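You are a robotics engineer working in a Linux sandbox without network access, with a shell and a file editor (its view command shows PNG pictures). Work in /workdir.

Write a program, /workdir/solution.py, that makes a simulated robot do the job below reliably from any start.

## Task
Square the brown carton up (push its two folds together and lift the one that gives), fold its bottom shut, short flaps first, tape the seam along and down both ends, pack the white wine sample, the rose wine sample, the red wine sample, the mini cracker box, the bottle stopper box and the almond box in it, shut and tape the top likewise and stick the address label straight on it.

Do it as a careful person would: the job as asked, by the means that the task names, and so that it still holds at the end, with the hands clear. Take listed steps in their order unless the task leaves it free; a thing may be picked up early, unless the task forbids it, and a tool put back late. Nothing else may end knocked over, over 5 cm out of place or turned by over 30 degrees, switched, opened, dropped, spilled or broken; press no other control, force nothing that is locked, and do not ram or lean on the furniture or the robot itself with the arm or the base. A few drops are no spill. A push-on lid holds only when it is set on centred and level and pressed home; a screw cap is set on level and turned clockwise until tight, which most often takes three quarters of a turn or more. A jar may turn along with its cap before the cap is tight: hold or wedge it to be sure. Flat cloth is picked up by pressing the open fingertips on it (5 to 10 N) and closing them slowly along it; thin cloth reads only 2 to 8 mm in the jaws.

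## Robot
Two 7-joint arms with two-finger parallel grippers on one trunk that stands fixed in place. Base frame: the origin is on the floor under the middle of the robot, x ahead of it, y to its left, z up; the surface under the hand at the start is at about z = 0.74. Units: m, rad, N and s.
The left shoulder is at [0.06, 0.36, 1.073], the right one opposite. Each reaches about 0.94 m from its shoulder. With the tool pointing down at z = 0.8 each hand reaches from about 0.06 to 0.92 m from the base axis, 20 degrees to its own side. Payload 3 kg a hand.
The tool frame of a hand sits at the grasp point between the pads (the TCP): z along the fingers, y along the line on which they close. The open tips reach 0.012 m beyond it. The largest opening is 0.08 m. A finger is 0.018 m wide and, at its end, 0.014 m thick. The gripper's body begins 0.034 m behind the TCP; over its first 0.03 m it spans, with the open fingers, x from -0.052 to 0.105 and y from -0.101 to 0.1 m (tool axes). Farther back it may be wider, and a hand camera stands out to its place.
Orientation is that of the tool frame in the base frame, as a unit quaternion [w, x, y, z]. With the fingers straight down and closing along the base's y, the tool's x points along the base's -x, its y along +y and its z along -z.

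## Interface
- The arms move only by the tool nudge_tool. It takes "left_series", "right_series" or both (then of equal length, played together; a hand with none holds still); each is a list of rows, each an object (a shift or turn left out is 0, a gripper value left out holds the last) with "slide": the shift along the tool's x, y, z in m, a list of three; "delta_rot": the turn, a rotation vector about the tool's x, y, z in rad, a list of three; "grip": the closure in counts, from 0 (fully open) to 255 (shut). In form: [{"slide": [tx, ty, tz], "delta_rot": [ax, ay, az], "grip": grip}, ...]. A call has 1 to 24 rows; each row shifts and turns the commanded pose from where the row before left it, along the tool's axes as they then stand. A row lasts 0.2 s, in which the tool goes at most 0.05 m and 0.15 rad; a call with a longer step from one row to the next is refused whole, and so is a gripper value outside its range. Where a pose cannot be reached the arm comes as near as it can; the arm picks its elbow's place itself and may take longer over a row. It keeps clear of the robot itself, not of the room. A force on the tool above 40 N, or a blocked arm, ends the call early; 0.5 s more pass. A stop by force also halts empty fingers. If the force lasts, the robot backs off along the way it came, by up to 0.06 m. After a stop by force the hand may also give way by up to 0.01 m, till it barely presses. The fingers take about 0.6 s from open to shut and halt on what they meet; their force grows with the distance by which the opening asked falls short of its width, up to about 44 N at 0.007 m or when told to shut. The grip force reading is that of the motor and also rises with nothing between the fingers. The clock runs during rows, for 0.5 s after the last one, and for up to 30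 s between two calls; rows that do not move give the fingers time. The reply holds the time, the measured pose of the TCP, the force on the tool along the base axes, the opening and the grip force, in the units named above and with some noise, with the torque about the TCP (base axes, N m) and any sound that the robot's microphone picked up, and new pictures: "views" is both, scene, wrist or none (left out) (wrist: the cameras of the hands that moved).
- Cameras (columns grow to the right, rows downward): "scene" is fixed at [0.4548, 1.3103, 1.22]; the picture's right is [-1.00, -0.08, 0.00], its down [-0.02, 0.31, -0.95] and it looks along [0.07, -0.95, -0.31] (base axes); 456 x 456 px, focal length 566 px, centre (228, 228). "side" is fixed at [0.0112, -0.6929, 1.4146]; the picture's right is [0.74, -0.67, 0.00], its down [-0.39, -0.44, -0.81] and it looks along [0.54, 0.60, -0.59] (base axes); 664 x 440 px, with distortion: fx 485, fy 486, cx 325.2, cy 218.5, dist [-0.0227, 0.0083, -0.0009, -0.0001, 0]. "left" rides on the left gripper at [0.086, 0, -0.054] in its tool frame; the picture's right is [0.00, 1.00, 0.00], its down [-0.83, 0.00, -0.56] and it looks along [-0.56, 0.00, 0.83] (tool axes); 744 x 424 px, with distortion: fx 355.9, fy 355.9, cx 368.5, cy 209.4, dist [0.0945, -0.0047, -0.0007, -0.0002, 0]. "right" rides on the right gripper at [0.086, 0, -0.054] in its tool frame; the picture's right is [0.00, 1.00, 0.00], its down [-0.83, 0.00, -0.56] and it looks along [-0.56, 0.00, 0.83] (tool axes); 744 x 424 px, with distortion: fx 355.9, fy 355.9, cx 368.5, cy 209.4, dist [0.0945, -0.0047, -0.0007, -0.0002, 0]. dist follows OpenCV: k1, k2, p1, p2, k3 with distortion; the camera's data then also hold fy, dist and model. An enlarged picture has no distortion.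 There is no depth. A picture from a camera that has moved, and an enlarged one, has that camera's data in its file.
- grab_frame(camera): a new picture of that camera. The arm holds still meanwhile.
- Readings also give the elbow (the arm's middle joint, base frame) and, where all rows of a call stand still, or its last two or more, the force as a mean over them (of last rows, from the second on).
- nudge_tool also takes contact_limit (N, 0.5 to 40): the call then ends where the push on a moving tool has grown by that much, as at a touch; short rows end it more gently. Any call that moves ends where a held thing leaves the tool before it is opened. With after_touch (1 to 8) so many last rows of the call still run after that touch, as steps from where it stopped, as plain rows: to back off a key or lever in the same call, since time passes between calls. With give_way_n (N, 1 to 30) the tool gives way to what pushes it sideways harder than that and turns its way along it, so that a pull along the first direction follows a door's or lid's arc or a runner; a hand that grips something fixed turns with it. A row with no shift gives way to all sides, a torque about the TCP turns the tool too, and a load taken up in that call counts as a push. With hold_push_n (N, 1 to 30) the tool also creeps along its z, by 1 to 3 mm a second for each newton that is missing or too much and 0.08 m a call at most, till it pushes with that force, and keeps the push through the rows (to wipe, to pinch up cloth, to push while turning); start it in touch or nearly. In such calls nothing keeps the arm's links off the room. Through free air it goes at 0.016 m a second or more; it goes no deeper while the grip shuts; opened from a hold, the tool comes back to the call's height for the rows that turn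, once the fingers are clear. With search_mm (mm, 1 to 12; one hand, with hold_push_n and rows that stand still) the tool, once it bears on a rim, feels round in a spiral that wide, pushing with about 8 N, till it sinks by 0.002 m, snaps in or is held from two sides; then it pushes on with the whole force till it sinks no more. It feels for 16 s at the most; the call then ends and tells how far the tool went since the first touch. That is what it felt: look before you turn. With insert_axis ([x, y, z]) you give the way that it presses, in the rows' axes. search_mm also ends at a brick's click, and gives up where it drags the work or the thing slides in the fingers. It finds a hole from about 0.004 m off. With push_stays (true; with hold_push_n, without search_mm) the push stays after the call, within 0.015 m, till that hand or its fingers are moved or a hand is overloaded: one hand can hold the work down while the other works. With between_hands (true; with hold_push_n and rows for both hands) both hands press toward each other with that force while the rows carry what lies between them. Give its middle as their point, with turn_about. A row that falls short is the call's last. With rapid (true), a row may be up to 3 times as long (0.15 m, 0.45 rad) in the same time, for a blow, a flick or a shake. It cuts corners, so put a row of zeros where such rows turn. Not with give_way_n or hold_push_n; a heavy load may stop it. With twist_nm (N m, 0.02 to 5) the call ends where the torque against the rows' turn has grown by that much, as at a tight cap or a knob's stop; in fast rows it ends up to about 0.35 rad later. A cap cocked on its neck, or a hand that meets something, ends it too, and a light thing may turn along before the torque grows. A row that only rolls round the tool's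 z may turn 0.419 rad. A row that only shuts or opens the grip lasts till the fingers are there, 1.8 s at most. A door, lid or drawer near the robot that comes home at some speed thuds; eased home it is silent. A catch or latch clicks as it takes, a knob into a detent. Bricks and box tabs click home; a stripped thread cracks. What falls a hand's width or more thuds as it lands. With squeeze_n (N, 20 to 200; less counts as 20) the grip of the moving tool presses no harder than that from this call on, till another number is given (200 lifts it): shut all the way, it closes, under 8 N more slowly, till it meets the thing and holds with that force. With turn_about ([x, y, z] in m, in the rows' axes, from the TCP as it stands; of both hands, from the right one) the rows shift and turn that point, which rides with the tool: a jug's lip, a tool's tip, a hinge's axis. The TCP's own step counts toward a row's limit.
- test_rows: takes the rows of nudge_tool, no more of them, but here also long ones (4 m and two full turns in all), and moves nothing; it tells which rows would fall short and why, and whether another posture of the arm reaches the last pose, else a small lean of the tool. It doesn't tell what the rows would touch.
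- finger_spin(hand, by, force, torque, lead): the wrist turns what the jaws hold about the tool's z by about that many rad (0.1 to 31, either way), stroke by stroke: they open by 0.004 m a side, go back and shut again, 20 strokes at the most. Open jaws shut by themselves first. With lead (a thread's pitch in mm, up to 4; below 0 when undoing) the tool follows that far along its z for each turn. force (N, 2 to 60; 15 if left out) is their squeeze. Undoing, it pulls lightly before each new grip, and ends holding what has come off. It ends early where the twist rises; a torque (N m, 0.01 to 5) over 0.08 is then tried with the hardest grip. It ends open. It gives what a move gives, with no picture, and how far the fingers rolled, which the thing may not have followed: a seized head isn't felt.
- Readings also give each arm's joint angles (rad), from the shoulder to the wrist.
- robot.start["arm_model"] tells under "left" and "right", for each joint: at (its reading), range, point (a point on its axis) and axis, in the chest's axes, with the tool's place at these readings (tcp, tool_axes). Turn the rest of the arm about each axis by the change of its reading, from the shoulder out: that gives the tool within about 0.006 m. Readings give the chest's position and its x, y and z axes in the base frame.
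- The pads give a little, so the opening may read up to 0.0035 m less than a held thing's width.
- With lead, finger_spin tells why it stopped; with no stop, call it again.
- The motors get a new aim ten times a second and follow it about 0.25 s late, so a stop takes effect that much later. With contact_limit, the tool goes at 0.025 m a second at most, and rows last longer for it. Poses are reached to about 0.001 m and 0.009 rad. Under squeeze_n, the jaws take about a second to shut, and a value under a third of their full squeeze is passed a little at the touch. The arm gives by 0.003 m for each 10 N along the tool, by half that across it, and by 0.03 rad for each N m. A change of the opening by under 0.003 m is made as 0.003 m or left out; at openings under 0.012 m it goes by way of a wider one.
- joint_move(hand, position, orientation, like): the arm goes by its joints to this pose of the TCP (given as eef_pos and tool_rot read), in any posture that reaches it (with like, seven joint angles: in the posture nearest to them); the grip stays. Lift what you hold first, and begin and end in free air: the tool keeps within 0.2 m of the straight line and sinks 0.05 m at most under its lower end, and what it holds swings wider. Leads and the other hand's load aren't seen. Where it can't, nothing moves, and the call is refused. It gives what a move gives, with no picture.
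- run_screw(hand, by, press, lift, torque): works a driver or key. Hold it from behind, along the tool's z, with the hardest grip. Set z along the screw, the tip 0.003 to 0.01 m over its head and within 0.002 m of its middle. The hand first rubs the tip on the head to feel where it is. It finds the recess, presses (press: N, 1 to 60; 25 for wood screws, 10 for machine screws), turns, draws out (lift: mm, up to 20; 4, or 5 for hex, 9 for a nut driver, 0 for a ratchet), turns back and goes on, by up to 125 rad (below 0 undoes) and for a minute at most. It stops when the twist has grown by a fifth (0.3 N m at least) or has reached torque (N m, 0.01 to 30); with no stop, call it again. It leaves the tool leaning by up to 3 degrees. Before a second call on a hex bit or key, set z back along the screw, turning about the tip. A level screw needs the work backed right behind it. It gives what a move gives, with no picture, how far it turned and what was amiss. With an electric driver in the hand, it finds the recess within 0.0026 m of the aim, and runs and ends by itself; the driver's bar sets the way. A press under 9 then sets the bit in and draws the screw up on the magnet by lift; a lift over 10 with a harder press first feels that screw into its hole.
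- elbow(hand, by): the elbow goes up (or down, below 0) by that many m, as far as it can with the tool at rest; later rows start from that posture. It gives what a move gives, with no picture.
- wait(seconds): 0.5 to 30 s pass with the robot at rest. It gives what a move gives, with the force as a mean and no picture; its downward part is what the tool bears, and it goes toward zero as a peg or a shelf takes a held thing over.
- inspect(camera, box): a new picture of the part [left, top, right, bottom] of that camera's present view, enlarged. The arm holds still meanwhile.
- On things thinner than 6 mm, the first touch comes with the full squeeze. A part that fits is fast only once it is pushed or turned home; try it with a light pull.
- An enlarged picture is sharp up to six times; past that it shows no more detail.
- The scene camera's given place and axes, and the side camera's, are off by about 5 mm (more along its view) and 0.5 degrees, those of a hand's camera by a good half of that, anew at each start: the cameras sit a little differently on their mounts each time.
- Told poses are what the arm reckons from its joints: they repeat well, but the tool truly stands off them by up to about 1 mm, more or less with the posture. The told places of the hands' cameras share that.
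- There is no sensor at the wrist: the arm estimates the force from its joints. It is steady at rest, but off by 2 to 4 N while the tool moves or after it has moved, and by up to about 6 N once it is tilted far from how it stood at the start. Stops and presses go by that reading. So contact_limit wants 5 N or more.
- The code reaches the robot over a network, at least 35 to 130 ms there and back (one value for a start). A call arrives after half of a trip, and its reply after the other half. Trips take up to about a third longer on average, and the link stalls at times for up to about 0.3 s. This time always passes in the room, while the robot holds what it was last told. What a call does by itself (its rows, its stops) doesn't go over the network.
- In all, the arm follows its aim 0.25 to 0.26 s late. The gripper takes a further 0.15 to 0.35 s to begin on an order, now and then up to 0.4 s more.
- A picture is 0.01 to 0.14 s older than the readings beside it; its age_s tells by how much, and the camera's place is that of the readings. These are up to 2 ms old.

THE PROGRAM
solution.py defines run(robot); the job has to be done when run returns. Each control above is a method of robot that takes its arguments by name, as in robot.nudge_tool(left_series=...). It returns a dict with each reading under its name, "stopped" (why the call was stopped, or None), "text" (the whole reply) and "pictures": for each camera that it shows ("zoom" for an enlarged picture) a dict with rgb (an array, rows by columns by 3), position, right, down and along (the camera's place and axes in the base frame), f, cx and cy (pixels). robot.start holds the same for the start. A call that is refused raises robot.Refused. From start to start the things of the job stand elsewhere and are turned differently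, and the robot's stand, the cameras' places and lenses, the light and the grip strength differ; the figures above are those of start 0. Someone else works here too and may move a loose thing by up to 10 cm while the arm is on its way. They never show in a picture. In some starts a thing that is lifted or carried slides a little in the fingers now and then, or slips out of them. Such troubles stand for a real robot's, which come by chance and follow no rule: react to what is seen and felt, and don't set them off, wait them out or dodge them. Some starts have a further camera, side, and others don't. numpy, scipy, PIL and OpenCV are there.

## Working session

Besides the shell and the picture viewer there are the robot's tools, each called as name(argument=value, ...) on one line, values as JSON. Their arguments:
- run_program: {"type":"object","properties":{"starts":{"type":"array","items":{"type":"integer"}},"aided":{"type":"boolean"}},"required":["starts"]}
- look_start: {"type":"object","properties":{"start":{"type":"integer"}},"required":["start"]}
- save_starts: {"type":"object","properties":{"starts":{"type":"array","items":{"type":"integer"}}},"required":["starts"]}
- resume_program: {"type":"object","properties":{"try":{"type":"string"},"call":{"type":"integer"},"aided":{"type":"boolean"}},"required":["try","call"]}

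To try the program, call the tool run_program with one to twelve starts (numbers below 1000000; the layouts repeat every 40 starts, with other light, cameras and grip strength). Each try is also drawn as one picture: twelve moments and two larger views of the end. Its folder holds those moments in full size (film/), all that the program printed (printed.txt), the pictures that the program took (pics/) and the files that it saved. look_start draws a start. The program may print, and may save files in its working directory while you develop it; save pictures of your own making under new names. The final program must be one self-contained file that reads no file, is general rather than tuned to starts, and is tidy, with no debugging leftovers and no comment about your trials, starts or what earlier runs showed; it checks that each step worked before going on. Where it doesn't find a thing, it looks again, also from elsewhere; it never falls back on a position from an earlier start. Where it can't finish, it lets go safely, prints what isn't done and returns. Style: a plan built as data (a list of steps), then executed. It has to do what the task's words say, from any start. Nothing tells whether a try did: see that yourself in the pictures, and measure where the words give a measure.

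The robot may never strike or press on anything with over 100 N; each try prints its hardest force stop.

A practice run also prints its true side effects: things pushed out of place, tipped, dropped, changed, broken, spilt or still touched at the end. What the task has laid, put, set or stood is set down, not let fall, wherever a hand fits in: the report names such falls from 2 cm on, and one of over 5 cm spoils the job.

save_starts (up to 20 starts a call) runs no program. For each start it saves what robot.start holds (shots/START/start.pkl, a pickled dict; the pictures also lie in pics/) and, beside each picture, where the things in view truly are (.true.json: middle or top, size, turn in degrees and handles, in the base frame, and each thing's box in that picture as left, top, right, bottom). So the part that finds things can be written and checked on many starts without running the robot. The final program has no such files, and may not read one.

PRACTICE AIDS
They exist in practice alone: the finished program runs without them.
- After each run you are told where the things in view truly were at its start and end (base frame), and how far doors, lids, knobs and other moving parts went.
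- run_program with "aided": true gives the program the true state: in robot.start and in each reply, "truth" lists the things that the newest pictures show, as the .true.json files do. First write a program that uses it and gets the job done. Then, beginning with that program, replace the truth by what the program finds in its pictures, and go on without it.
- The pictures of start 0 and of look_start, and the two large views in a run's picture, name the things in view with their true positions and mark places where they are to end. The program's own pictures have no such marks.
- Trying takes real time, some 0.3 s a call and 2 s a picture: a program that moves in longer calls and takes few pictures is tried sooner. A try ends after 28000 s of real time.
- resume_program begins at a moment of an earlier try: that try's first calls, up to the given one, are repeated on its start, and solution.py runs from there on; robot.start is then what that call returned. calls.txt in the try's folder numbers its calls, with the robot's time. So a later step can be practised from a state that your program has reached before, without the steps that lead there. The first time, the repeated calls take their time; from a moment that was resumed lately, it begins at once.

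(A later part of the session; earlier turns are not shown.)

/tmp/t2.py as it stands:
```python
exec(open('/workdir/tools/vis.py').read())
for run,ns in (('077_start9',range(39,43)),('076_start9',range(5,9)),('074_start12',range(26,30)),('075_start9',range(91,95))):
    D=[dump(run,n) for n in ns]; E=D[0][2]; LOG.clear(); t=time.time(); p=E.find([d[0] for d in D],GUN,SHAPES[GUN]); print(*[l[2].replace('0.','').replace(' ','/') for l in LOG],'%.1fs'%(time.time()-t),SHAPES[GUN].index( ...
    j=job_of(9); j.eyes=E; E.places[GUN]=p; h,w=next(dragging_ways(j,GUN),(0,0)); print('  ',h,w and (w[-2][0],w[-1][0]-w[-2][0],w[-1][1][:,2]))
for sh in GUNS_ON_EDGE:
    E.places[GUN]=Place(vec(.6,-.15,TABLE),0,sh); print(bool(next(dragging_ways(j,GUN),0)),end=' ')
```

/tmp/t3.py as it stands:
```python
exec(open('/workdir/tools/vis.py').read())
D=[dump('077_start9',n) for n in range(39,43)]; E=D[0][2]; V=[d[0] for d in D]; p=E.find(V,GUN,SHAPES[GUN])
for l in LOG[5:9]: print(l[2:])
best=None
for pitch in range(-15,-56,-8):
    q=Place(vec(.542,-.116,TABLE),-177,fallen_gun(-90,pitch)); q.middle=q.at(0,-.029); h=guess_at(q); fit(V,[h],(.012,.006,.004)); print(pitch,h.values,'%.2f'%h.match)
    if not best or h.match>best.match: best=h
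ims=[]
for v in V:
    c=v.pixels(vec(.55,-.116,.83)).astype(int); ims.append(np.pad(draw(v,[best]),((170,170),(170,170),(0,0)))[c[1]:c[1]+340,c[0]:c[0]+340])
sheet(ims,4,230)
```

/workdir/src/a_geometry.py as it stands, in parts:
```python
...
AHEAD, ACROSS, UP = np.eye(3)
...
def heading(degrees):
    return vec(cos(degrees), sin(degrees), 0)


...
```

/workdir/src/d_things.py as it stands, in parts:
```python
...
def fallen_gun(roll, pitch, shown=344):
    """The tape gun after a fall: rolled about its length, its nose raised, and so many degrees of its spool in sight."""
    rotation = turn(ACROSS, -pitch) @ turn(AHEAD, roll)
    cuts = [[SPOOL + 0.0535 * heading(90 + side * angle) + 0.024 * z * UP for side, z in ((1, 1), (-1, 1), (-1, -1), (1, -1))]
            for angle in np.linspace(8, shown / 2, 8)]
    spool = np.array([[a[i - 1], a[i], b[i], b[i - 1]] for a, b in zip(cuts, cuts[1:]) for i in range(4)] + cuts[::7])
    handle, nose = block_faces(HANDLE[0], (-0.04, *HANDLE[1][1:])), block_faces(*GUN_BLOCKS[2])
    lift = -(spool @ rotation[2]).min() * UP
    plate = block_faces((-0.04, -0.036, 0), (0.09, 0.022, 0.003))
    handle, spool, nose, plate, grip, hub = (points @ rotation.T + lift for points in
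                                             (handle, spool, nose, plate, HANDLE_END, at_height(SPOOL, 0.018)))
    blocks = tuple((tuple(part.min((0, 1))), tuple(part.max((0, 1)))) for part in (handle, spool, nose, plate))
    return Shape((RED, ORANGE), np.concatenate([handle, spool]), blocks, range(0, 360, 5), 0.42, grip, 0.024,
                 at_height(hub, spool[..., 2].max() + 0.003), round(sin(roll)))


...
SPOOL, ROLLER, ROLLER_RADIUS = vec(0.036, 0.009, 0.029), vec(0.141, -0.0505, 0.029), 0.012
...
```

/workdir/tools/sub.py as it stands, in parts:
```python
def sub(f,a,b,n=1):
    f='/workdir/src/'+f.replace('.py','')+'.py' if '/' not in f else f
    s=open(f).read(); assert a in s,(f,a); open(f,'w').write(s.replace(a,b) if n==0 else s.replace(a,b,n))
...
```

```bash
cd /workdir; cat src/m_layout.py src/z_dev.py; cat tools/vis.py tools/sum.sh tools/build.py tools/sub.py
```

```text
# ---------------------------------------------------------------- making room

def boxing_stage(spot):
    """All that is done to the standing box."""
    boxes = [box_at(spot.middle, spot.yaw, hinges) for hinges in (BOTTOM_UP, UPRIGHT)]
    stages = [*map(taping_stage, boxes), *map(folding_stage, boxes), turning_stage(boxes[0]), laying_stage(boxes[1])]
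    return Stage([way for stage in stages for way in stage.ways], [load for stage in stages for load in stage.loads])


def box_work(job):
    return boxing_stage(job.spot)


def on_table(job, place, margin):
    return covered(place_balls(place)[:, :3], job.eyes.places["table"], -margin).all()


def best_place(job, places, stage_at, cost):
    """The place for a stage that best weighs the arms' comfort against what is in the way and a further cost."""
    balls = stage_at(Place(TABLE * UP, 0, places[0].shape)).balls()
    costs = [job.crowding(carried(balls, (at_height(place.middle, 0), place.axes))) + cost(place) for place in places]
    best, least = None, 3.0
    for index in np.argsort(costs):
        needed = 0.25 - (least - costs[index]) / 2
        if needed > 0.24:
            break
        comfort = stage_at(places[index]).comfort(job.rig, max(needed, 0.03))
        if comfort > max(needed, 0.03):
            best, least = places[index], costs[index] + 2 * max(0, 0.25 - comfort)
    log('    best', best and (best.middle[:2], best.yaw), '%.2f' % least)  # dev
    if not best:
        raise Trouble("there is no room to work in")
    return best


def choose_places(job):
    """Chooses where the box will stand and where the flat carton is squared up."""
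    blank, gun = job.eyes.places["carton"], job.eyes.places[GUN]
    fetching = hand_balls(0.05, *GUN_HOLD.way(gun))
    spots = [box_at(p, p[2], BOTTOM_UP) for p in grid(np.arange(0.47, 0.62, 0.02), np.arange(-0.1, 0.27, 0.02), range(-15, 16, 5))]
    job.spot = best_place(job, [spot for spot in spots if on_table(job, spot, 0.005)], boxing_stage,
                          lambda spot: abs(spot.middle[0] - 0.53) + 0.3 * abs(spot.middle[1] - 0.11) + 0.002 * abs(spot.yaw)
                          + 0.3 * (room(fetching, [spot]) < 0))
    flats = [Place(at_height(p, TABLE), p[2], blank.shape)
             for p in grid(np.arange(0.5, 0.67, 0.02), np.arange(-0.1, 0.17, 0.02), range(-110, -59, 10))]
    job.flat = best_place(job, [flat for flat in flats if on_table(job, flat, 0.01)], squaring_stage,
                          lambda flat: 0.2 * np.linalg.norm(flat.middle - blank.middle) + 0.5 * abs(flat.middle[0] - 0.58)
                          + 0.3 * abs(flat.middle[1] - 0.02) + 0.001 * abs(flat.yaw + 90))


def busy_room(stage):
    """Balls for the room that a stage takes near the table."""
    balls = stage.balls()
    return balls[balls[:, 2] - balls[:, 3] < TABLE + 0.12]


def packable(job, place, others, holds=PACKING_HOLDS):
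    return any(hold.suits(job.rig, place, others, packing_goal(job.spot)) for hold in holds)


def item_parking(job, name, hold, busy):
    """The nearest place that is out of the way and good for packing from; the right hand just passes an item on."""
    now, others = job.eyes.places[name], job.eyes.others(name)
    box = [box_at(job.spot.middle, job.spot.yaw, UPRIGHT)] * (hold.hand == LEFT)
    places = [Place(at_height(p, TABLE), p[2], now.shape)
              for p in grid(np.arange(0.34, 0.85, 0.025), np.arange(-0.2, 0.75, 0.025), range(0, 360, 45))
              if all(0.36 < stretch(hand, p) < 0.78 for hand in (LEFT, hold.hand))]
    twist = hold.twist(hold.pose(now))
    places.sort(key=lambda place: math.dist(place.middle, now.middle) + 0.0005 * abs(hold.twist(hold.pose(place)) - twist))
    return next((place for gap in (0.035, 0.015) for place in places
                 if on_table(job, place, 0.025) and room(place_balls(place), others) > gap
                 and (hold.hand == RIGHT or room(busy, [place]) > 0.015)
                 and packable(job, place, others + box, PACKING_HOLDS[:2])
                 and hold.level.suits(job.rig, place, others, hold.pose(now))), None)


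def gun_parking(job, busy, hold=GUN_HOLD):
    """The gun's own place, or the nearest to it that is out of the way."""
    home, now, others = job.gun_home, job.eyes.places[GUN], job.eyes.others(GUN)
    places = [Place(at_height(p, TABLE), p[2], FLAT_GUN)
              for p in grid(np.arange(0.38, 0.87, 0.02), np.arange(-0.7, -0.05, 0.02), range(-105, 106, 15))]
    places.sort(key=lambda place: np.linalg.norm(place.middle - home.middle) + 0.002 * abs(place.yaw))
    return next((place for place, gap in [(home, 0.003), *product(places, [0.012])]
                 if gun_fits(job, place, gap) and room(busy, [place]) > gap + 0.004
                 and room(hand_balls(0.05, GUN_HOLD.pose(place)), others) > gap - 0.003 and gun_suits(job, place, job.spot)
                 and (hold is GUN_HOLD or hold.level.suits(job.rig, place, others, hold.pose(now)))), None)


def move_thing(job, name, busy):
    """Sets a thing down where it is out of the way and easy to take. Tells whether there was a way to try that."""
    hold = first_hold(job, name, GUN_HOLDS if name == GUN else MOVING_HOLDS)
    place = hold and (gun_parking(job, busy, hold) if name == GUN else item_parking(job, name, hold, busy))
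    if place and take(job, name, [hold], hold.level.pose(place)):
        put_at(job, replace(place, shape=job.eyes.places[name].shape))
    return bool(place)


def clear_items(job, busy, names):
    """Moves those of some items that are in the way, or hard to take for packing, and any that hem them in."""
    places, box = job.eyes.places, box_at(job.spot.middle, job.spot.yaw, UPRIGHT)
    for _ in range(16):
        awkward = [name for name in names
                   if room(busy, [places[name]]) < 0.006 or not packable(job, places[name], job.eyes.others(name) + [box])]
        log('    awkward', awkward)  # dev
        if not awkward:
            return
        beside = [item.name for item in ITEMS if item.name in places and item.name not in awkward
                  and room(place_balls(places[item.name]), [places[name] for name in awkward]) < 0.03]
        if not (any(move_thing(job, name, busy) for name in awkward + beside)
                or any(drag_thing(job, name) for name in sorted(awkward + beside, key=FRAIL.__eq__))):
            break
    raise Trouble(f"the {awkward[0]} cannot be got at")


def make_room(job):
    """Moves the gun and the items out of the way of the work, and to where they can be taken later."""
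    choose_places(job)
    dragging = list(map(place_balls, drag_way(job.box, job.flat, job.crowding)))
    squaring, boxing = squaring_stage(job.flat), boxing_stage(job.spot)
    coming = Stage(squaring.ways + boxing.ways, dragging + squaring.loads + boxing.loads)
    clear_items(job, busy_room(coming), [item.name for item in ITEMS])
    put_gun_away(job, lambda job: coming)

import sys, pickle, base64, traceback, time
np.set_printoptions(precision=4, suppress=True, linewidth=200)
_LOG = open('log.txt', 'w'); TRUTH = {}; ROBOT = None
def log(*a): print(*a, file=_LOG, flush=True)
def note(r):
    tr = r.get('truth'); new = {}
    if tr:
        for t in (tr['things'] if isinstance(tr, dict) else tr): new[t['name']] = t
    TRUTH.update(new); return new
def peek(cam, show=True):
    new = note(ROBOT.grab_frame(camera=cam)); c = new.get('brown carton', {})
    if show: log('   PEEK', cam, c.get('centre'), c.get('yaw'), c.get('tilt'), ' '.join('%s=%.0f' % (''.join(w[0] for w in n.split()[2:]), t['now']) for n, t in sorted(new.items()) if 'now' in t and abs(t['now']) > 0.6 and 'left wall' not in n and 'back wall' not in n))
def zoom(cam, P, half):
    c = CAMS[cam] if cam in CAMS else ROBOT.grab_frame(camera=cam)['pictures'][cam]
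    if cam in ('scene', 'side'): CAMS[cam] = c
    d = np.asarray(P) - c['position']; z = d @ c['along']
    u = c['cx'] + c['f'] * (d @ c['right']) / z; v = c['cy'] + c['f'] * (d @ c['down']) / z; h = half * c['f'] / z
    H, W = c['rgb'].shape[:2]
    note(ROBOT.inspect(camera=cam, box=[int(max(0, u - h * W / H)), int(max(0, v - h)), int(min(W, u + h * W / H)), int(min(H, v + h))]))
CAMS = {}
_call = Rig.call
def _logged(self, control, **a):
    aim = dict(self.aim); s = _call(self, control, **a); r = self.reading
    heard = [x for x in r['text'].split('\n') if 'heard' in x]
    for h in HANDS:
        if h + '_series' in a or a.get('hand') == h or np.linalg.norm(self.force(h)) > 7:
            p, R = self.pose(h); e = apart((p, R), aim[h])[1]; F = self.force(h); jm = control == 'joint_move' and a['hand'] == h
            loud = jm or s or heard or np.linalg.norm(F) > 7 or e > 0.025 or np.linalg.norm(p - aim[h][0]) > 0.004
            log('%s%.1f' % (' ' if loud else '.', r['clock']), h[0], np.round(p, 3), *(('jm', np.round(self.joints(h), 2)) if jm else ('e', np.round((p - aim[h][0]) * 1000).astype(int), '%.2f' % e, 'F', np.round(F).astype(int), 'w%.3f' % self.width(h), np.round(self.joints(h), 2) if e > 0.05 else '')), (s or '')[:70].replace('stopped in ', ''), *[x[:60] for x in heard])
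    return s
Rig.call = _logged
_N = [0]; STEP = ['']
def keep(eyes, hand, r):
    new = note(r); pic = dict(r['pictures'][hand]); pic['rgb'] = cv2.imencode('.png', pic['rgb'])[1]; _N[0] += 1
    pickle.dump(dict(hand=hand, tag=STEP[0], pic=pic, truth=dict(TRUTH), cams=_pack(eyes.cameras), places=_pack(eyes.places), reading={k: v for k, v in eyes.rig.reading.items() if k.startswith(('left', 'right', 'clock'))}), open('view%03d_%s_%s.pkl' % (_N[0], STEP[0], hand[0]), 'wb'))
def compare(name, place, least=0):
    try:
        per = 180; extra = ''
        if name == 'box':
            end = 'bottom' if place.middle[2] > 0.88 else 'top'
            P = [vec(*TRUTH['brown carton %s %s flap' % (s, end)]['pivot']) for s in ('front', 'back')]
            t = Place((P[0] + P[1]) / 2, bearing(TRUTH['brown carton front %s flap' % end]['axis']))
            extra = ' '.join('%s%.0f' % (s[0], TRUTH['brown carton %s %s flap' % (s, end)]['now']) for s in ('left', 'right', 'front', 'back')) + ' w%.0f z%.3f' % (TRUTH['brown carton right wall']['now'], t.middle[2])
        else:
            q = TRUTH[{'carton': 'brown carton', 'tube': 'brown carton', GUN: 'red tape gun', 'label': 'address label', 'leaflet': 'carton leaflet'}.get(name, name)]
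            t = Place(vec(*q['centre']), q['yaw']); extra = ('tilt %d' % q['tilt'] if q['tilt'] else '') + (' shape%d' % SHAPES[name].index(place.shape) if place.shape in SHAPES.get(name, [0])[1:] else '')
            if name == 'carton': t.middle = t.at(0.085); per = 360
            if name == 'tube': a = TRUTH['brown carton right wall']['now']; t.middle = t.at(0.17 * cos(a)); extra = 'angle %.0f' % a
            if name == 'leaflet': t.middle = t.at(0, -0.092)
            if name in ('label', 'leaflet'): t.yaw += 90
        d = (place.middle - t.middle)[:2]
        if np.linalg.norm(d) >= least: log('    CMP', name, np.round(place.middle[:2], 3), '%.0f' % place.yaw, 'err', np.round(d * 1000).astype(int), '%.1f' % wrap(place.yaw - t.yaw, per), extra)
    except KeyError: pass
def packed(item):
    box = JOB.box; out = []
    for i in ITEMS[:ITEMS.index(item) + 1]:
        if t := TRUTH.get(i.name): c = box.inner(vec(*t['centre'])); out.append('%s %d,%d,%d y%d t%d' % (i.name[:3], c[0] * 1000, c[1] * 1000, t['centre'][2] * 1000 - 740, wrap(t['yaw'] - box.yaw - 90, 180), t['tilt']))
    log('    IN', ' | '.join(out))
def true_seat(p, R):
    t = TRUTH.get('red tape gun')
    return np.round((R.T @ (vec(*t['centre']) - p) - IN_HAND @ (vec(0, 0, .029) - GRIP)) * 1000) if t else ''
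def tape_pictures(box):
    if ZOOMS:
        zoom('scene', box.at(0, 0, -0.02), 0.17)
def label_report(box):
    if t := TRUTH.get('address label'): log('    LABEL', np.round(box.inner(vec(*t['centre'])) * 1000), 'yaw %.1f tilt %s' % (wrap(t['yaw'] + 90 - box.yaw, 180), t['tilt']))
_suppress = suppress
class suppress(_suppress):
    def __exit__(self, t, e, tb):
        if e: log('SUPPRESSED', str(e)[:90], ' '.join(f.name for f in traceback.extract_tb(tb)))
        return super().__exit__(t, e, tb)
ZOOMS = True; _T = [0]
def trouble(job):
    log('TROUBLE %s @%s' % (str(sys.exc_info()[1])[:110], ' '.join(f.name + ':%d' % f.lineno for f in traceback.extract_tb(sys.exc_info()[2])[1:])))
    _T[0] += 1; _save(job, 't%d' % _T[0])
    if _T[0] > 11: raise KeyboardInterrupt
def _pack(o):
    if isinstance(o, Place): return {'__place': (o.middle, o.yaw, next(((n, i) for n, L in SHAPES.items() for i, s in enumerate(L) if s is o.shape), o.shape and 'box'))}
    if isinstance(o, Camera): return {'__cam': (o.error, o.table)}
    if isinstance(o, tuple) and len(o) == 2 and isinstance(o[1], Hold): return {'__held': (o[0], vars(o[1]))}
    if isinstance(o, dict): return {k: _pack(v) for k, v in o.items()}
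    return o
def _unpack(o):
    if not isinstance(o, dict): return o
    if '__cam' in o: return Camera(*o['__cam'])
    if '__held' in o: h = Hold(**o['__held'][1]); return o['__held'][0], GUN_HOLD if h == GUN_HOLD else h
    if '__seat' in o: return None
    if '__place' in o:
        m, y, s = o['__place']; return box_at(m, y, m[2]) if s == 'box' else Place(m, y, s and SHAPES[s[0]][s[1]])
    return {k: _unpack(v) for k, v in o.items()}
def _save(job, name):
    pickle.dump({'job': _pack({k: v for k, v in vars(job).items() if k not in ('rig', 'eyes')}), 'eyes': _pack({k: v for k, v in vars(job.eyes).items() if k != 'rig'}), 'aim': job.rig.aim, 'truth': TRUTH, 'clock': ROBOT.wait(seconds=0.5)['clock']}, open('state_%s.pkl' % name, 'wb'))
NAMES = 'look room square stand fold tape gun flip pack0 pack1 pack2 pack3 pack4 pack5 fold2 tape2 gun2 label press clear'.split()
def run(robot):
    global ROBOT, JOB
    ROBOT = robot; note(robot.start); JOB = job = Job(robot); first = 0; assert len(NAMES) == len(PLAN)
    CAMS.update({k: v for k, v in robot.start.get('pictures', {}).items() if k in ('scene', 'side')})
    if STATE:
        st = pickle.loads(base64.b64decode(STATE)); first = NAMES.index(FIRST)
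        vars(job).update(_unpack(st['job'])); vars(job.eyes).update(_unpack(st['eyes'])); job.rig.aim = {h: st['aim'][h] if apart(st['aim'][h], job.rig.pose(h))[0] < 0.012 else job.rig.pose(h) for h in HANDS}; TRUTH.update(st['truth'])
        job.gun_home = job.gun_home or job.eyes.places.get(GUN)
        with suppress(Exception): CAMS['side'] = ROBOT.grab_frame(camera='side')['pictures']['side']
    try:
        if EXP:
            job.rig.aim = {h: job.rig.pose(h) for h in HANDS}
            if not exp(job): return
        if STATE and AFTER_TROUBLE: clear_hands(job)
        for name, step in list(zip(NAMES, PLAN))[first:]:
            _save(job, name); STEP[0] = name
            if name == LAST: break
            log('==', name, '%.0f' % job.rig.reading['clock'], time.strftime('%H:%M'))
            if not carry_out(job, step) and step.needed: log('GAVE UP'); break
        else: _save(job, 'end'); log('DONE')
    except KeyboardInterrupt: log('TOO MANY')
    except Exception: log('CRASH', traceback.format_exc()[-700:])
exec(open('/workdir/tools/data.py').read())
import time
LOG=[]
def log(*a): LOG.append(a)
def views_of(shots,cams):
    out=[]
    for s in shots:
        v=View(cams[s['hand']],s['pic']); r=s['reading']; h=s['hand']
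        def pose(h):
            w,x,y,z=r[h+'_tool_rot']; return np.array(r[h+'_eef_pos']),Rotation.from_quat([x,y,z,w]).as_matrix()
        o=OTHER[h]; arm=ARM[o].balls(np.array(r[o+'_joint angles'])[None])[0,:7]
        v.hide(np.vstack([carried(finger_balls(r[h+'_grip_width']),pose(h)),hand_balls(r[o+'_grip_width'],pose(o)),np.insert(arm,3,.07,1)])); out.append(v)
    return out
def draw(v,guesses,reach=None,k=1):
    im=cv2.resize((v.picture['rgb']*(.6+.4*v.clear[...,None])).astype(np.uint8),None,fx=k,fy=k,interpolation=cv2.INTER_CUBIC)
    for g in guesses:
        F=g.faces(g.values); e,p,o=v.outline(F)
        for q in v.pixels(v.position+p): cv2.circle(im,np.int32((q+.5)*k).tolist(),1,(0,255,255),-1)
        if reach:
            e,r,s=v.borders(F,g.paint,reach)
            for q,w in zip(v.pixels(v.position+r@v.axes.T),s):
                if w>.3: cv2.circle(im,np.int32((q+.5)*k).tolist(),1,(255,0,255),-1)
    return im
def sheet(ims,cols,w=None):
    if w: ims=[cv2.resize(i,(w,w*i.shape[0]//i.shape[1]),interpolation=cv2.INTER_AREA) for i in ims]
    H=max(i.shape[0] for i in ims); W=max(i.shape[1] for i in ims); ims=[np.pad(i,((0,H-i.shape[0]),(0,W-i.shape[1]),(0,0))) for i in ims]
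    while len(ims)%cols: ims.append(ims[0]*0)
    cv2.imwrite('/workdir/view/a.png',np.vstack([np.hstack(ims[i:i+cols]) for i in range(0,len(ims),cols)])[...,::-1])
def true_places(truth):
    T={}
    for n,t in truth.items():
        if 'yaw' not in t or 'centre' not in t: continue
        p=Place(at_height(t['centre'],TABLE),t['yaw'])
        if n=='brown carton': T['carton']=Place(p.at(.085),p.yaw)
        elif n=='red tape gun': T['tape gun']=p
        elif n=='address label': T['label']=Place(p.middle,p.yaw+90)
        elif n=='carton leaflet': T['leaflet']=Place(p.at(0,-.092),p.yaw+90)
        elif n in SHAPES: T[n]=p
    for n,p in T.items(): p.shape=SHAPES[n][0]
    return T
def found(n):
    P,C=pickle.load(open(f'/workdir/data/found{n}.pkl','rb')); e=Eyes(None)
    e.places={k:Place(m,y,SHAPES[k][0]) for k,(m,y) in P.items()}; e.cameras={h:Camera(*c) for h,c in C.items()}; return e
def plot(places,title='',extra=(),balls=None,k=260):
    im=np.full((int(1.0*k),int(1.6*k),3),255,np.uint8); f=lambda p:np.int32(np.c_[(0.8-p[:,1])*k,(1.2-p[:,0])*k])
    for x in (0.3,0.6,0.9): cv2.polylines(im,[f(np.array([[x,-1],[x,1]]))],False,(225,225,225))
    for y in (-.6,-.3,0,.3,.6): cv2.polylines(im,[f(np.array([[0,y],[2,y]]))],False,(225,225,225))
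    for n,p in list(places.items())+list(extra):
        for b in p.shape.blocks: cv2.polylines(im,[f(p.outer(block_faces(*b)[0]))],True,{'carton':(200,100,0),'tape gun':(255,0,0),'label':(0,0,0),'table':(120,120,120),'leaflet':(150,150,150)}.get(n,(0,150,0)),1,cv2.LINE_AA)
        if n=='carton': cv2.polylines(im,[f(np.array([p.at(.2,-.13),p.at(.2,.13)]))],False,(0,0,255),2)
    cv2.putText(im,str(title),(3,14),0,0.5,(0,0,0)); return im
class _R: start=start(0)
def job_of(n):
    j=Job(_R); j.eyes=found(n); j.eyes.rig=j.rig; return j
def _unp(o):
    if not isinstance(o, dict): return o
    if '__cam' in o: return Camera(*o['__cam'])
    if '__place' in o:
        m, y, s = o['__place']; return box_at(m, y, m[2]) if s == 'box' else Place(m, y, s and SHAPES[s[0]][s[1]])
    return {k: _unp(v) for k, v in o.items()}
def dump(run,n):
    """(view, shot, eyes) of a dumped view"""
    import glob
    s=pickle.load(open(glob.glob(f'/workdir/runs/{run}*/view{n:03d}_*.pkl')[0],'rb')); s['pic']['rgb']=cv2.imdecode(s['pic']['rgb'],1)
    e=Eyes(None); e.cameras=_unp(s['cams']); e.places=_unp(s['places']); r=s['reading']
    s['pose']={h:(np.array(r[h+'_eef_pos']),Rotation.from_quat(np.roll(r[h+'_tool_rot'],-1)).as_matrix()) for h in HANDS}
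    return views_of([s],e.cameras)[0],s,e
#!/bin/sh
# sum.sh RUN [starts]: short report of each start
r=$1; shift; python3 - $r "$@" <<'P'
import sys,glob,re
for d in sorted(glob.glob('/workdir/runs/%03d_start*'%int(sys.argv[1]))):
    if sys.argv[2:] and d.split('start')[-1] not in sys.argv[2:]: continue
    out=[]; t=0
    for l in open(d+'/log.txt'):
        if m:=re.match(r'[ .]([\d.]+) [lr] ',l): t=float(m[1])
        if l[0]=='.': continue
        if m:=re.match(r' +handle ([-\d.]+)',l):
            if abs(float(m[1])+16)>4.5: out.append('h'+m[1])
        elif m:=re.match(r' +lag ([\d.]+)',l): out.append('L%.0f'%float(m[1]))
        elif re.match(r' [\d.]+ r .*snap',l): out.append('snap')
        elif m:=re.match(r' +tape (-?1) \[(.*)\] \[(.*)\]',l): out.append('T'+'/'.join(''.join('#' if int(x)>6 else '.' for x in g.split()) for g in (m[2],m[3])).replace('#'*12+'/','ok/').replace('#'*10,'ok')[:22])
        elif l.startswith('TROUBLE'): out.append('\n  !%.0f %s @%s'%(t,re.sub(r'stopped in row \d+ |; the comm.*|\(the read.*','',l[8:].split(' @')[0])[:70],','.join(x.split(':')[0] for x in l.split(' @')[-1].split() if not re.match('move|follow|<',x))))
        elif re.search('SUPPR|SLID|GAVE|CRASH|DONE|MANY|LABEL|REFUSED|alm [-0-9]|NOTE',l): out.append(re.sub(' +',' ',l.strip())[:150 if 'alm' in l else 60])
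        elif re.match(' +drag ',l): out.append('drag')
    s=' '.join(out).split('\n'); keep=[x for i,x in enumerate(s) if i==0 or re.sub(r'\d','',x)!=re.sub(r'\d','',s[i-1])]
    print('===',d.split('start')[-1],'\n'.join(x[:420] for x in keep[:9]))
P
"""build.py [RUN[_startN] STATE [FIRST]] [-l LAST] [-x exp.py]: dev solution.py; prints try and call for resume"""
import sys,glob,base64,pickle,re
a=sys.argv[1:]; last=None
if '-l' in a: i=a.index('-l'); last=a[i+1]; del a[i:i+2]
exp=''
if '-x' in a: i=a.index('-x'); exp=open(a[i+1]).read(); del a[i:i+2]
src=''.join(open(f).read() for f in sorted(glob.glob('/workdir/src/[a-z]_*.py')) if not f.endswith('y_run.py'))
state=first=None
if a:
    r,_,s=a[0].partition('_')
    d=glob.glob('/workdir/runs/%03d_start%s'%(int(r),s or '*'))[0]; raw=open(glob.glob(f'{d}/**/state_{a[1]}.pkl',recursive=True)[0],'rb').read()
    state=base64.b64encode(raw).decode(); first=a[2] if len(a)>2 else a[1]; clock=pickle.loads(raw)['clock']
    c=[l.split() for l in open(d+'/calls.txt') if re.match(r'\d+ ',l)]
    c=min((x for x in c if x[3]=='wait'),key=lambda x:abs(float(x[1])-clock)); print('try',d.split('/')[-1],'call',c[0],'(dt %.2f)'%(float(c[1])-clock))
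open('/workdir/solution.py','w').write(src+exp+f'AFTER_TROUBLE={bool(a and re.match(r"t[0-9]",a[1]))}\nEXP={bool(exp)}\nSTATE={state!r}\nFIRST={first!r}\nLAST={last!r}\n')
compile(open('/workdir/solution.py').read(),'s','exec')
def sub(f,a,b,n=1):
    f='/workdir/src/'+f.replace('.py','')+'.py' if '/' not in f else f
    s=open(f).read(); assert a in s,(f,a); open(f,'w').write(s.replace(a,b) if n==0 else s.replace(a,b,n))
def cut(f,a,b,new):
    """replace from marker a up to (not including) marker b (None = end)"""
    f='/workdir/src/'+f.replace('.py','')+'.py' if '/' not in f else f
    s=open(f).read(); i=s.index(a); j=s.index(b,i) if b else len(s); open(f,'w').write(s[:i]+new+s[j:])
```

```bash
cd /workdir; cat src/h_square.py src/i_flaps.py src/l_label.py
```

```text
# ---------------------------------------------------------------- squaring the carton up
# The flat carton's length points at the fold that gives; its bottom flaps are then on the right.

def drag_way(blank, goal, cost):
    """Places through which the flat carton goes to a goal, turning where the cost of the room it takes is least."""
    yaws = np.append(blank.yaw, span(blank.yaw, blank.yaw + wrap(goal.yaw - blank.yaw), 8))

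    def way(via):
        first, last = ([a + (b - a) * share for share in span(0, 1, 0.03 / (0.001 + np.linalg.norm(b - a)))]
                       for a, b in ((blank.middle, via), (via, goal.middle)))
        stops = [(p, yaws[0]) for p in first] + [(via, yaw) for yaw in yaws[1:]] + [(p, yaws[-1]) for p in last]
        return [Place(*stop, blank.shape) for stop in stops]

    def trouble(via):
        detour = np.linalg.norm(via - blank.middle) + np.linalg.norm(via - goal.middle)
        return cost(np.vstack(list(map(place_balls, way(via))))) + 0.1 * detour

    vias = (blank.middle + goal.middle) / 2 + grid(np.linspace(-0.09, 0.09, 7), np.linspace(-0.06, 0.06, 5), 0)
    return way(min(vias, key=trouble))


def dragging_points(way):
    """For each hand, its fingertip's points on the flat carton along as much of a way as the arms can follow."""
    def followed(along, across, first):
        points = []
        for place in way:
            angle = first + place.yaw - way[0].yaw
            pair = [place.at(along, across) + 0.115 * SIDE[hand] * heading(angle) for hand in HANDS]
            if abs(angle - 90) > 30 or max(map(stretch, HANDS, pair)) > 0.77 or (np.abs(place.inner(pair)) > (0.16, 0.125, 1)).any():
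                break
            points.append(pair)
        return points

    choices = sorted(grid(np.linspace(-0.12, 0.12, 13), np.linspace(-0.1, 0.1, 11), range(62, 119, 7)),
                     key=lambda choice: math.hypot(*choice[:2]) + 0.0003 * abs(choice[2] - 90))
    points = max((followed(*choice) for choice in choices), key=len)
    if len(points) < 2:
        raise Trouble("the carton is out of reach")
    return dict(zip(HANDS, zip(*points)))


def drag_carton(job):
    """Slides and turns the flat carton, under a fingertip of each hand, to where the hands have room at its folds."""
    rig = job.rig

    def poses(part, height):
        return {hand: [(p + height * UP, leaning(SIDE[hand] * ACROSS, 5, SIDE[hand] * ACROSS)) for p in points[hand][part]]
                for hand in HANDS}

    for _ in range(6):
        blank = job.eyes.locate("carton", *job.eyes.watch(Place(job.box.middle, 0), *HANDS))
        if np.linalg.norm(blank.middle - job.flat.middle) < 0.008 and abs(wrap(blank.yaw - job.flat.yaw)) < 3:
            return blank
        points = dragging_points([blank] + drag_way(blank, job.flat, job.crowding))
        rig.grip({LEFT: 0, RIGHT: 0})
        rig.follow(poses(slice(1), 0.2))
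        rig.follow(poses(slice(1), 0.036), pace=0.02)
        rig.follow(poses(slice(1), 0.018), pace=0.002, pressing=True)
        rig.follow(poses(slice(1, None), 0.018), pace=0.008, pressing=True)
        rig.follow(poses(slice(-1, None), 0.26))
    raise Trouble("the carton does not slide")


def stop_pose(blank, angle=0):
    """The left hand that stops one fold, leaning back as the wall beside it rises to an angle."""
    share = np.interp(angle, [60, 104], [0, 1])
    return blank.at(-0.22, 0, 0.013 + 0.025 * share), leaning(-blank.along, 8 + 12 * share, -blank.along)


def push_pose(blank):
    """The right hand, ready to push at the fold that gives."""
    return blank.at(0.223, 0, 0.014), leaning(-blank.along, 5, blank.along)


def corner_pose(hinge, x, angle, press):
    """The lifting hand on the rising corner, when the wall under it stands at an angle on its hinge."""
    rotation = leaning(-x, np.interp(angle, [32, 70, 95], [5, 40, 45]), x)
    corner = hinge + (0.17 - press) * (x * cos(angle) + UP * sin(angle)) + 0.002 * UP
    return corner + rotation @ vec(0.0095, 0, np.interp(angle, [32, 60], [-0.004, 0.002])), rotation


def foot_slide(angle):
    """How far the carton's foot has slid away from the stop when its walls stand at an angle."""
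    return np.interp(angle, [55, 70, 90, 104, 134], [0, 0.017, 0.032, 0.045, 0.091])


def raising_pose(hinge, x, angle):
    return corner_pose(hinge + foot_slide(angle) * x, x, angle, np.interp(angle, [105, 125], [0.004, 0.002]))


def tipping_way(tube):
    """The right hand's way to the upper bottom flap of the lying carton (three poses), and on till it hangs."""
    x, y = tube.along, tube.across
    p, rotation = tube.at(0, -0.115), aimed(y, x)
    tipped = [(p + UP * np.interp(a, [0, 20, 50, 90], [0.06, 0.14, 0.2, 0.16]) + y * 0.1 * a / 90, turn(-x, a) @ rotation)
              for a in (0, 10, 20, 35, 50, 70, 90)]
    return [(p - 0.06 * y + 0.12 * UP, turn(-x, 40) @ rotation), (p - 0.05 * y, rotation), (p, rotation)] + tipped


def squaring_stage(blank):
    push = push_pose(blank)
    raising = [raising_pose(blank.at(0.015), blank.along, angle) for angle in (32, 70, 104, 120, 134)]
    return Stage([(RIGHT, 0.048, [moved(push, 0.1 * UP), push, *raising]),
                  (RIGHT, 0.048, tipping_way(Place(blank.at(0.02, 0, 0.17), blank.yaw))), (LEFT, 0.048, [stop_pose(blank)])],
                 [place_balls(blank)])


def come_to_folds(rig, blank, stop, push):
    rig.grip({LEFT: 0.048, RIGHT: 0.048})
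    rig.swing(RIGHT, (at_height(push[0], 1.035), push[1]), push, *squaring_stage(blank).ways[0][2][2:])
    rig.swing(LEFT, moved(stop, 0.28 * UP), stop)
    rig.follow({LEFT: [moved(stop, 0.03 * UP)], RIGHT: [moved(push, 0.03 * UP)]})
    rig.follow({LEFT: [stop], RIGHT: [push]}, pace=0.004)


def squeeze_folds(rig, blank):
    """Pushes the folds together and lifts the one that gives to 32 degrees. Tells where the wall under it is hinged."""
    x = blank.along
    if not rig.shift(RIGHT, -0.045 * x, pace=0.002, touch=8):
        raise Trouble("the folds were not met")
    rig.shift(RIGHT, -0.008 * x + 0.006 * UP, pace=0.002, pressing=True)
    for _ in range(3):
        rig.shift(RIGHT, -0.003 * x, pace=0.002, pressing=True)
    fold = rig.pose(RIGHT)[0], push_pose(blank)[1]
    rig.move(RIGHT, *(moved(fold, 0.17 * (x * (cos(a) - cos(5)) + UP * (sin(a) - sin(5))) - x * 0.008 * (1 - a / 34))
                      for a in span(5, 32, 3.3)), pressing=True)
    return at_height(rig.pose(LEFT)[0], TABLE + 0.003) + 0.25 * x


def raise_fold(rig, blank, hinge, angle):
    """Takes the walls from an angle well past upright, holds them there and lets them spring back to square."""
    x, angles = blank.along, span(angle, 104, 3)
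    rig.follow({RIGHT: [raising_pose(hinge, x, a) for a in angles], LEFT: [stop_pose(blank, a) for a in angles]}, pressing=True)
    rig.shift(LEFT, -0.01 * x + 0.02 * UP, -0.1 * x + 0.15 * UP, -0.05 * x + 0.1 * UP)
    rig.move(RIGHT, *(raising_pose(hinge, x, a) for a in span(104, 134, 3)), pressing=True)
    rig.wait(3)
    rig.move(RIGHT, *(corner_pose(hinge + 0.089 * x, x, a, np.interp(a, [100, 130], [-0.003, 0])) for a in span(134, 78, 3)),
             pressing=True)
    rig.shift(RIGHT, 0.05 * x + 0.05 * UP, 0.08 * UP)


def square_up(job):
    rig, eyes = job.rig, job.eyes
    tube, angle = eyes.tube(job.box) if job.squeezed else (None, 0)
    if angle < 7:
        blank = drag_carton(job)
        come_to_folds(rig, blank, stop_pose(blank), push_pose(blank))
        job.squeezed = True
        raise_fold(rig, blank, squeeze_folds(rig, blank), 32)
    elif angle < 72:
        hinge = at_height(tube.at(0.12 - 0.17 * cos(angle) - foot_slide(angle)), TABLE + 0.003)
        blank = Place(at_height(hinge - 0.035 * tube.along, TABLE), tube.yaw, job.box.shape)
        corner = raising_pose(hinge, tube.along, angle)
        come_to_folds(rig, blank, stop_pose(blank, angle), moved(corner, 0.025 * tube.along))
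        rig.move(RIGHT, corner, pace=0.003, pressing=True)
        raise_fold(rig, blank, hinge - 0.005 * tube.along, angle)
    job.tube, angle = eyes.tube(job.box)
    if angle < 72:
        raise Trouble("the carton does not stay open")


def stand_up(job):
    rig, spot = job.rig, job.spot
    tube, job.tube = job.tube or job.eyes.tube(job.box)[0], None
    over, before, grasp, *tipping = tipping_way(tube)
    down = spot.at(-0.01, -WIDTH / 2, 0.065), aimed(-UP, -spot.along)
    rig.grip({LEFT: OPEN, RIGHT: 0.048})
    rig.rest(LEFT)
    rig.swing(RIGHT, over, before, grasp, *tipping, down)
    rig.move(RIGHT, before)
    rig.move(RIGHT, grasp, pace=0.02)
    rig.grip({RIGHT: 0}, squeeze=200)
    try:
        if rig.width(RIGHT) < 0.0012:
            raise Trouble("the flap was not caught")
        rig.move(RIGHT, *tipping, moved(down, 0.075 * UP), moved(down, 0.015 * UP), gently=True, pace=0.03, swing=0.1)
        rig.move(RIGHT, moved(down, -0.008 * UP), pace=0.002, touch=6)
    finally:
        rig.grip({RIGHT: 0.03})
    job.eyes.places["carton"] = spot
    rig.shift(RIGHT, 0.1 * UP)


# ---------------------------------------------------------------- folding the flaps
# The box's length points away from the robot, its "across" to the robot's left.

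STANDING, CREASED, SHUT = (0, 0, 0, 0), (75, 50, 75, 50), (90, 90, 90, 90)
FOLD_STATES = STANDING, (72, 0, 72, 0), (75, 50, 75, 0), (75, 0, 75, 50), CREASED, SHUT


def short_flap_pose(box, hand, angle):
    """An open hand whose inner finger has folded the short flap at its end to an angle."""
    end, camera = (1 if hand == far_hand(box) else -1), SIDE[far_hand(box)]
    lever = np.interp(angle, [0, 40], [0.06, 0.05])
    inward = lever * sin(angle) - 0.002 * cos(angle) - np.interp(angle, [80, 110], [0.054, 0.042])
    height = lever * cos(angle) + 0.002 * sin(angle) - 0.004 + TIP
    return box.at(end * (LENGTH / 2 - inward), -0.0265 * camera, height), aimed(-UP, camera * box.across)


def edge_pose(box, hand, angle, press, lean=15):
    """An open hand with both fingertips on the edge of the long flap at its side, folded to an angle."""
    outward = SIDE[hand] * box.across
    rotation = leaning(outward, lean, outward)
    edge = box.at(0, SIDE[hand] * (WIDTH / 2 - FLAP * sin(angle)), FLAP * cos(angle) + 0.00175 * sin(angle) - press)
    return edge - TIP * rotation[:, 2], rotation


def folding_stage(box):
    return Stage([(hand, OPEN, [short_flap_pose(box, hand, angle) for angle in (-15, 40, 122)]) for hand in HANDS],
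                 [place_balls(box)])


def fold_short_flaps(rig, box):
    """Folds both short flaps well past level and holds them there, so that they stay nearly shut."""
    far = far_hand(box)

    def sweep(first, last):
        rig.follow({hand: [short_flap_pose(box, hand, a) for a in span(first, last, 8)] for hand in HANDS},
                   pressing=True)

    for hand in (OTHER[far], far):
        ready = short_flap_pose(box, hand, -15)
        above = moved(ready, 0.05 * UP)
        aside = moved(above, 0.08 * UP + 0.15 * SIDE[hand] * box.across - 0.05 * box.along * (hand == far))
        rig.swing(hand, aside, above, ready, short_flap_pose(box, hand, 122))
        rig.move(hand, above, ready)
    sweep(-15, 122)
    rig.wait(5)
    sweep(122, 50)
    rig.follow({hand: [(at_height(rig.aim[hand][0], box.middle[2] + 0.115), rig.aim[hand][1])] for hand in HANDS})


def crease_long_flap(job, hand, midway=None):
    """Folds a long flap flat, and holds it there so that it stays half shut."""
    rig, box = job.rig, job.box

    def pressed(angle):
        return edge_pose(box, hand, angle, 0.0045, np.interp(angle, [0, 35, 60], [15, 30, 15]) if midway else 15)

    rig.move(hand, edge_pose(box, hand, 0, -0.05), edge_pose(box, hand, 0, -0.012))
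    rig.move(hand, pressed(0), pace=0.002, pressing=True)
    rig.move(hand, *map(pressed, span(0, 35, 4)), pressing=True)
    job.creased.add(hand)
    if midway:
        midway()
    rig.move(hand, *map(pressed, span(35, 88, 5)), pressing=True)
    rig.wait(4)
    rig.move(hand, *(edge_pose(box, hand, a, np.interp(a, [30, 88], [-0.005, 0.002])) for a in span(88, 30, 7)))
    rig.move(hand, moved(rig.aim[hand], 0.06 * UP + 0.1 * SIDE[hand] * box.across), watch_pose(hand, box))


def fold_three_flaps(job):
    """Short flaps first; one hand holds them down till the first long flap is over them."""
    rig, holder = job.rig, far_hand(job.box)
    folder = OTHER[holder]
    fold_short_flaps(rig, job.box)
    rig.shift(folder, 0.3 * SIDE[folder] * job.box.across + 0.08 * UP)
    rig.swing(folder, watch_pose(folder, job.box), *(edge_pose(job.box, folder, angle, 0) for angle in (0, 88)))
    job.eyes.box([folder], (72, 0, 72, 0))
    box = job.box
    hold = box.at(0, 0.05 * SIDE[holder], TIP - 0.004), aimed(-UP, SIDE[holder] * box.across)

    def let_go():
        rig.shift(holder, 0.03 * UP, pace=0.01)
        rig.shift(holder, 0.085 * UP)
        rig.move(holder, watch_pose(holder, box))

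    rig.move(holder, moved(hold, 0.11 * UP), moved(hold, 0.05 * UP))
    rig.move(holder, hold, pace=0.005, pressing=True)
    crease_long_flap(job, folder, midway=let_go)


def fold_flaps(job):
    rig, eyes = job.rig, job.eyes
    rig.grip({LEFT: OPEN, RIGHT: OPEN})
    for _ in range(4):
        eyes.box(HANDS, *FOLD_STATES)
        left_to_do = set(HANDS) - job.creased or eyes.upright_flaps()
        if not left_to_do:
            return
        if job.creased:
            crease_long_flap(job, min(left_to_do))
        else:
            centre_box(job)
            fold_three_flaps(job)
    raise Trouble("a long flap stands up again")


# ---------------------------------------------------------------- the label
# The right hand pinches the label's overhanging end at its right corner.

PINCH = vec(-0.046, -0.026, 0.075)
LAYING = [(0.057, 0.16, 80), (0.045, 0.108, 80), (0.04, 0.097, 78), (0.012, 0.08, 70), (-0.016, 0.05, 65), (-0.031, 0.025, 60)]


def pinch_rotation(place, skew, pitch, hang):
    """The hand on a label that lies like a place; with hang, the label's far end points that much down."""
    way = heading(place.yaw + 90 - skew)
    return turn(place.across, hang) @ aimed(way * cos(pitch) - UP * sin(pitch), np.cross(UP, way))


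def peeling_way(label, skew):
    """The way to the label's corner (three poses), and on till it is peeled off upward and hangs."""
    corner = PINCH - 0.00015 * abs(skew) * AHEAD

    def peeled(length, hang, pitch):
        return label.at(*corner + length * vec(1 - cos(hang), 0, sin(hang))), pinch_rotation(label, skew, pitch, hang)

    pinch = peeled(0, 0, 25)
    aside = moved(pinch, -0.045 * heading(label.yaw + 90 - skew))
    top = Place(peeled(0.1, 90, 0)[0] + 0.1 * UP - np.clip(label.middle[0] - 0.55, 0, 0.05) * AHEAD, label.yaw / 2)
    return [moved(aside, 0.15 * UP), aside, pinch, peeled(0.015, 25, 20), peeled(0.034, 40, 5),
            peeled(0.06, 55, 0), peeled(0.115, 65, 0), (top.middle, pinch_rotation(top, skew, 0, 90))]


def peeling_skew(rig, label):
    return max((0, 20, -15, 35), key=lambda skew: min(rig.comfort(RIGHT, peeling_way(label, skew)), 0.2))


def laying_way(box, skew):
    """The way that sets the hanging label's far end on the right long flap and rolls it down toward the robot."""
    return [(box.at(along, PINCH[1] - FLAP / 2, up + 0.002), pinch_rotation(box, skew, 0, hang)) for along, up, hang in LAYING]


def laying_stage(box):
    way = laying_way(box, 0)
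    return Stage([(RIGHT, 0.02, [way[0], way[-1], moved(way[-1], -0.03 * box.across)])])


def label_work(job):
    label = job.eyes.places["label"]
    return Stage([(RIGHT, 0.03, peeling_way(label, peeling_skew(job.rig, label))), *laying_stage(job.box).ways])


def peel_label(job):
    rig, eyes = job.rig, job.eyes
    rig.grip({RIGHT: 0.027})
    rig.swing(RIGHT, (eyes.places["label"].at(up=0.28) - 0.06 * AHEAD, aimed(-UP, -AHEAD)))
    label = eyes.locate("label", eyes.view(RIGHT))
    skew = peeling_skew(rig, label)
    above, aside, pinch, *peeling, hanging = way = peeling_way(label, skew)
    rig.swing(RIGHT, *way, *laying_way(job.box, skew)[::5])
    rig.move(RIGHT, aside)
    rig.move(RIGHT, pinch, pace=0.01)
    rig.grip({RIGHT: 0.012})
    rig.move(RIGHT, *peeling[:2], pace=0.004)
    rig.grip({RIGHT: 0}, squeeze=200)
    rig.move(RIGHT, *peeling[2:], pace=0.006)
    job.pinch = skew
    rig.move(RIGHT, hanging, gently=True, pace=0.02)


def lay_label(job):
    rig, box = job.rig, job.box
    way = laying_way(box, job.pinch)
    rig.move(RIGHT, *way[:2], gently=True, pace=0.02)
    rig.move(RIGHT, *way[2:], pace=0.004)
    rig.grip({RIGHT: 0.02})
    job.pinch = None
    rig.shift(RIGHT, -0.03 * box.across, pace=0.004)
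    rig.shift(RIGHT, -0.04 * box.across + 0.2 * UP)


def stick_label(job):
    job.eyes.box(HANDS, SHUT)
    if job.eyes.stuck_label():
        return
    if job.pinch is None:
        peel_label(job)
    lay_label(job)
    if not job.eyes.stuck_label():
        raise Trouble("the label is not on the box")


def press_label(job):
    """Dabs the whole label down with the fingertips."""
    rig, box = job.rig, job.box

    def seen():
        label = job.eyes.stuck_label()
        if not label:
            raise Trouble("the label is not on the box")
        return Place(at_height(label.middle, UPRIGHT), box.yaw + wrap(label.yaw - box.yaw, 180))

    def dab(along, up):
        return laid.at(along, 0, TIP + up), aimed(-UP, -laid.along)

    laid = seen()
    rig.swing(RIGHT, dab(0.046, 0.18), dab(0.046, 0), dab(-0.046, 0))
    for opening in (0.008, 0.042):
        rig.grip({RIGHT: opening})
        rig.move(RIGHT, dab(0.046, 0.03))
        rig.move(RIGHT, *(dab(along, up) for along in np.linspace(0.046, -0.046, 5)
                          for up in (0.016, 0.008, 0.004, 0.002, 0, 0, 0.016)), pressing=True)
    rig.rise(RIGHT, FREE)
    skew = seen().yaw - box.yaw
    log('    label skew %.1f' % skew); label_report(box)  # dev
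    if abs(skew) > 10:
        raise Trouble(f"the label is {abs(skew):.0f} degrees askew")
```

```bash
cd /workdir; python3 /tmp/t3.py
```

```text
('0.44 0.31', 750, array([  0.472,  -0.089, 182.756]))
('0.47 0.36', 732, array([  0.469,  -0.09 , 181.695]))
('0.49 0.28', 694, array([  0.468,  -0.091, 176.109]))
('0.52 0.27', 610, array([  0.473,  -0.091, 171.485]))
-15 [   0.542   -0.086 -175.157] 0.45
-23 [   0.54    -0.087 -177.348] 0.67
-31 [   0.542   -0.088 -178.72 ] 0.57
-39 [   0.536   -0.089 -179.737] 0.45
-47 [   0.529   -0.085 -170.882] 0.43
-55 [   0.525   -0.084 -167.298] 0.32
```

View /workdir/view/a.png

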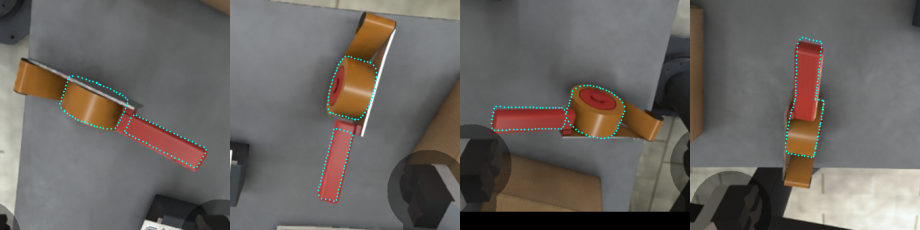

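```bash
cd /workdir; cp src/d_things.py /tmp/d_things.bak; python3 - <<'E'
exec(open('tools/sub.py').read())
sub('d_things',"""    handle, nose = block_faces""","""    if shown > 180:
        strip = [ROLLER + ROLLER_RADIUS * heading(angle) for angle in (-130, -50, 30)] + [SPOOL + 0.0535 * heading(30)]
        spool = np.concatenate([spool, [[a + 0.024 * UP, b + 0.024 * UP, b - 0.024 * UP, a - 0.024 * UP] for a, b in zip(strip, strip[1:])]])
    handle, nose = block_faces""")
E
python3 /tmp/t3.py; python3 /tmp/t2.py
```

```text
('0.41 0.24', 799, array([ 0.402, -0.151,  1.894]))
('0.44 0.50', 864, array([  0.544,  -0.085, 184.35 ]))
('0.45 0.74', 856, array([  0.542,  -0.088, 181.728]))
('0.49 0.45', 775, array([  0.536,  -0.089, 179.895]))
-15 [   0.544   -0.085 -175.681] 0.50
-23 [   0.543   -0.087 -177.371] 0.72
-31 [   0.541   -0.088 -179.062] 0.61
-39 [   0.536   -0.089 -180.233] 0.45
-47 [   0.53    -0.088 -178.474] 0.39
-55 [   0.53    -0.087 -178.325] 0.25
17/15 28/26 41/29 38/21 39/23 41/24 44/50 45/74 49/45 8.7s 7
   right (array([ 0.514, -0.107,  0.862]), array([-0.003,  0.1  ,  0.   ]), array([ 0.,  0., -1.]))
27/21 28/25 45/61 48/72 48/58 47/52 48/47 50/45 50/27 8.9s 3
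   right (array([ 0.607, -0.018,  0.912]), array([-0.033, -0.094,  0.   ]), array([-0.,  0., -1.]))
27/21 32/23 43/57 45/49 41/26 42/26 42/26 44/26 46/16 8.7s 2
   right (array([ 0.736, -0.324,  0.866]), array([-0.032,  0.095,  0.   ]), array([-0., -0., -1.]))
23/45 43/32 17/11 22/20 18/10 17/22 16/15 16/14 17/06 67/63 9.2s 9
   right (array([0.476, 0.049, 0.792]), array([ 0.014, -0.099,  0.   ]), array([ 0.344,  0.459, -0.819]))
True True True True True True True 
```

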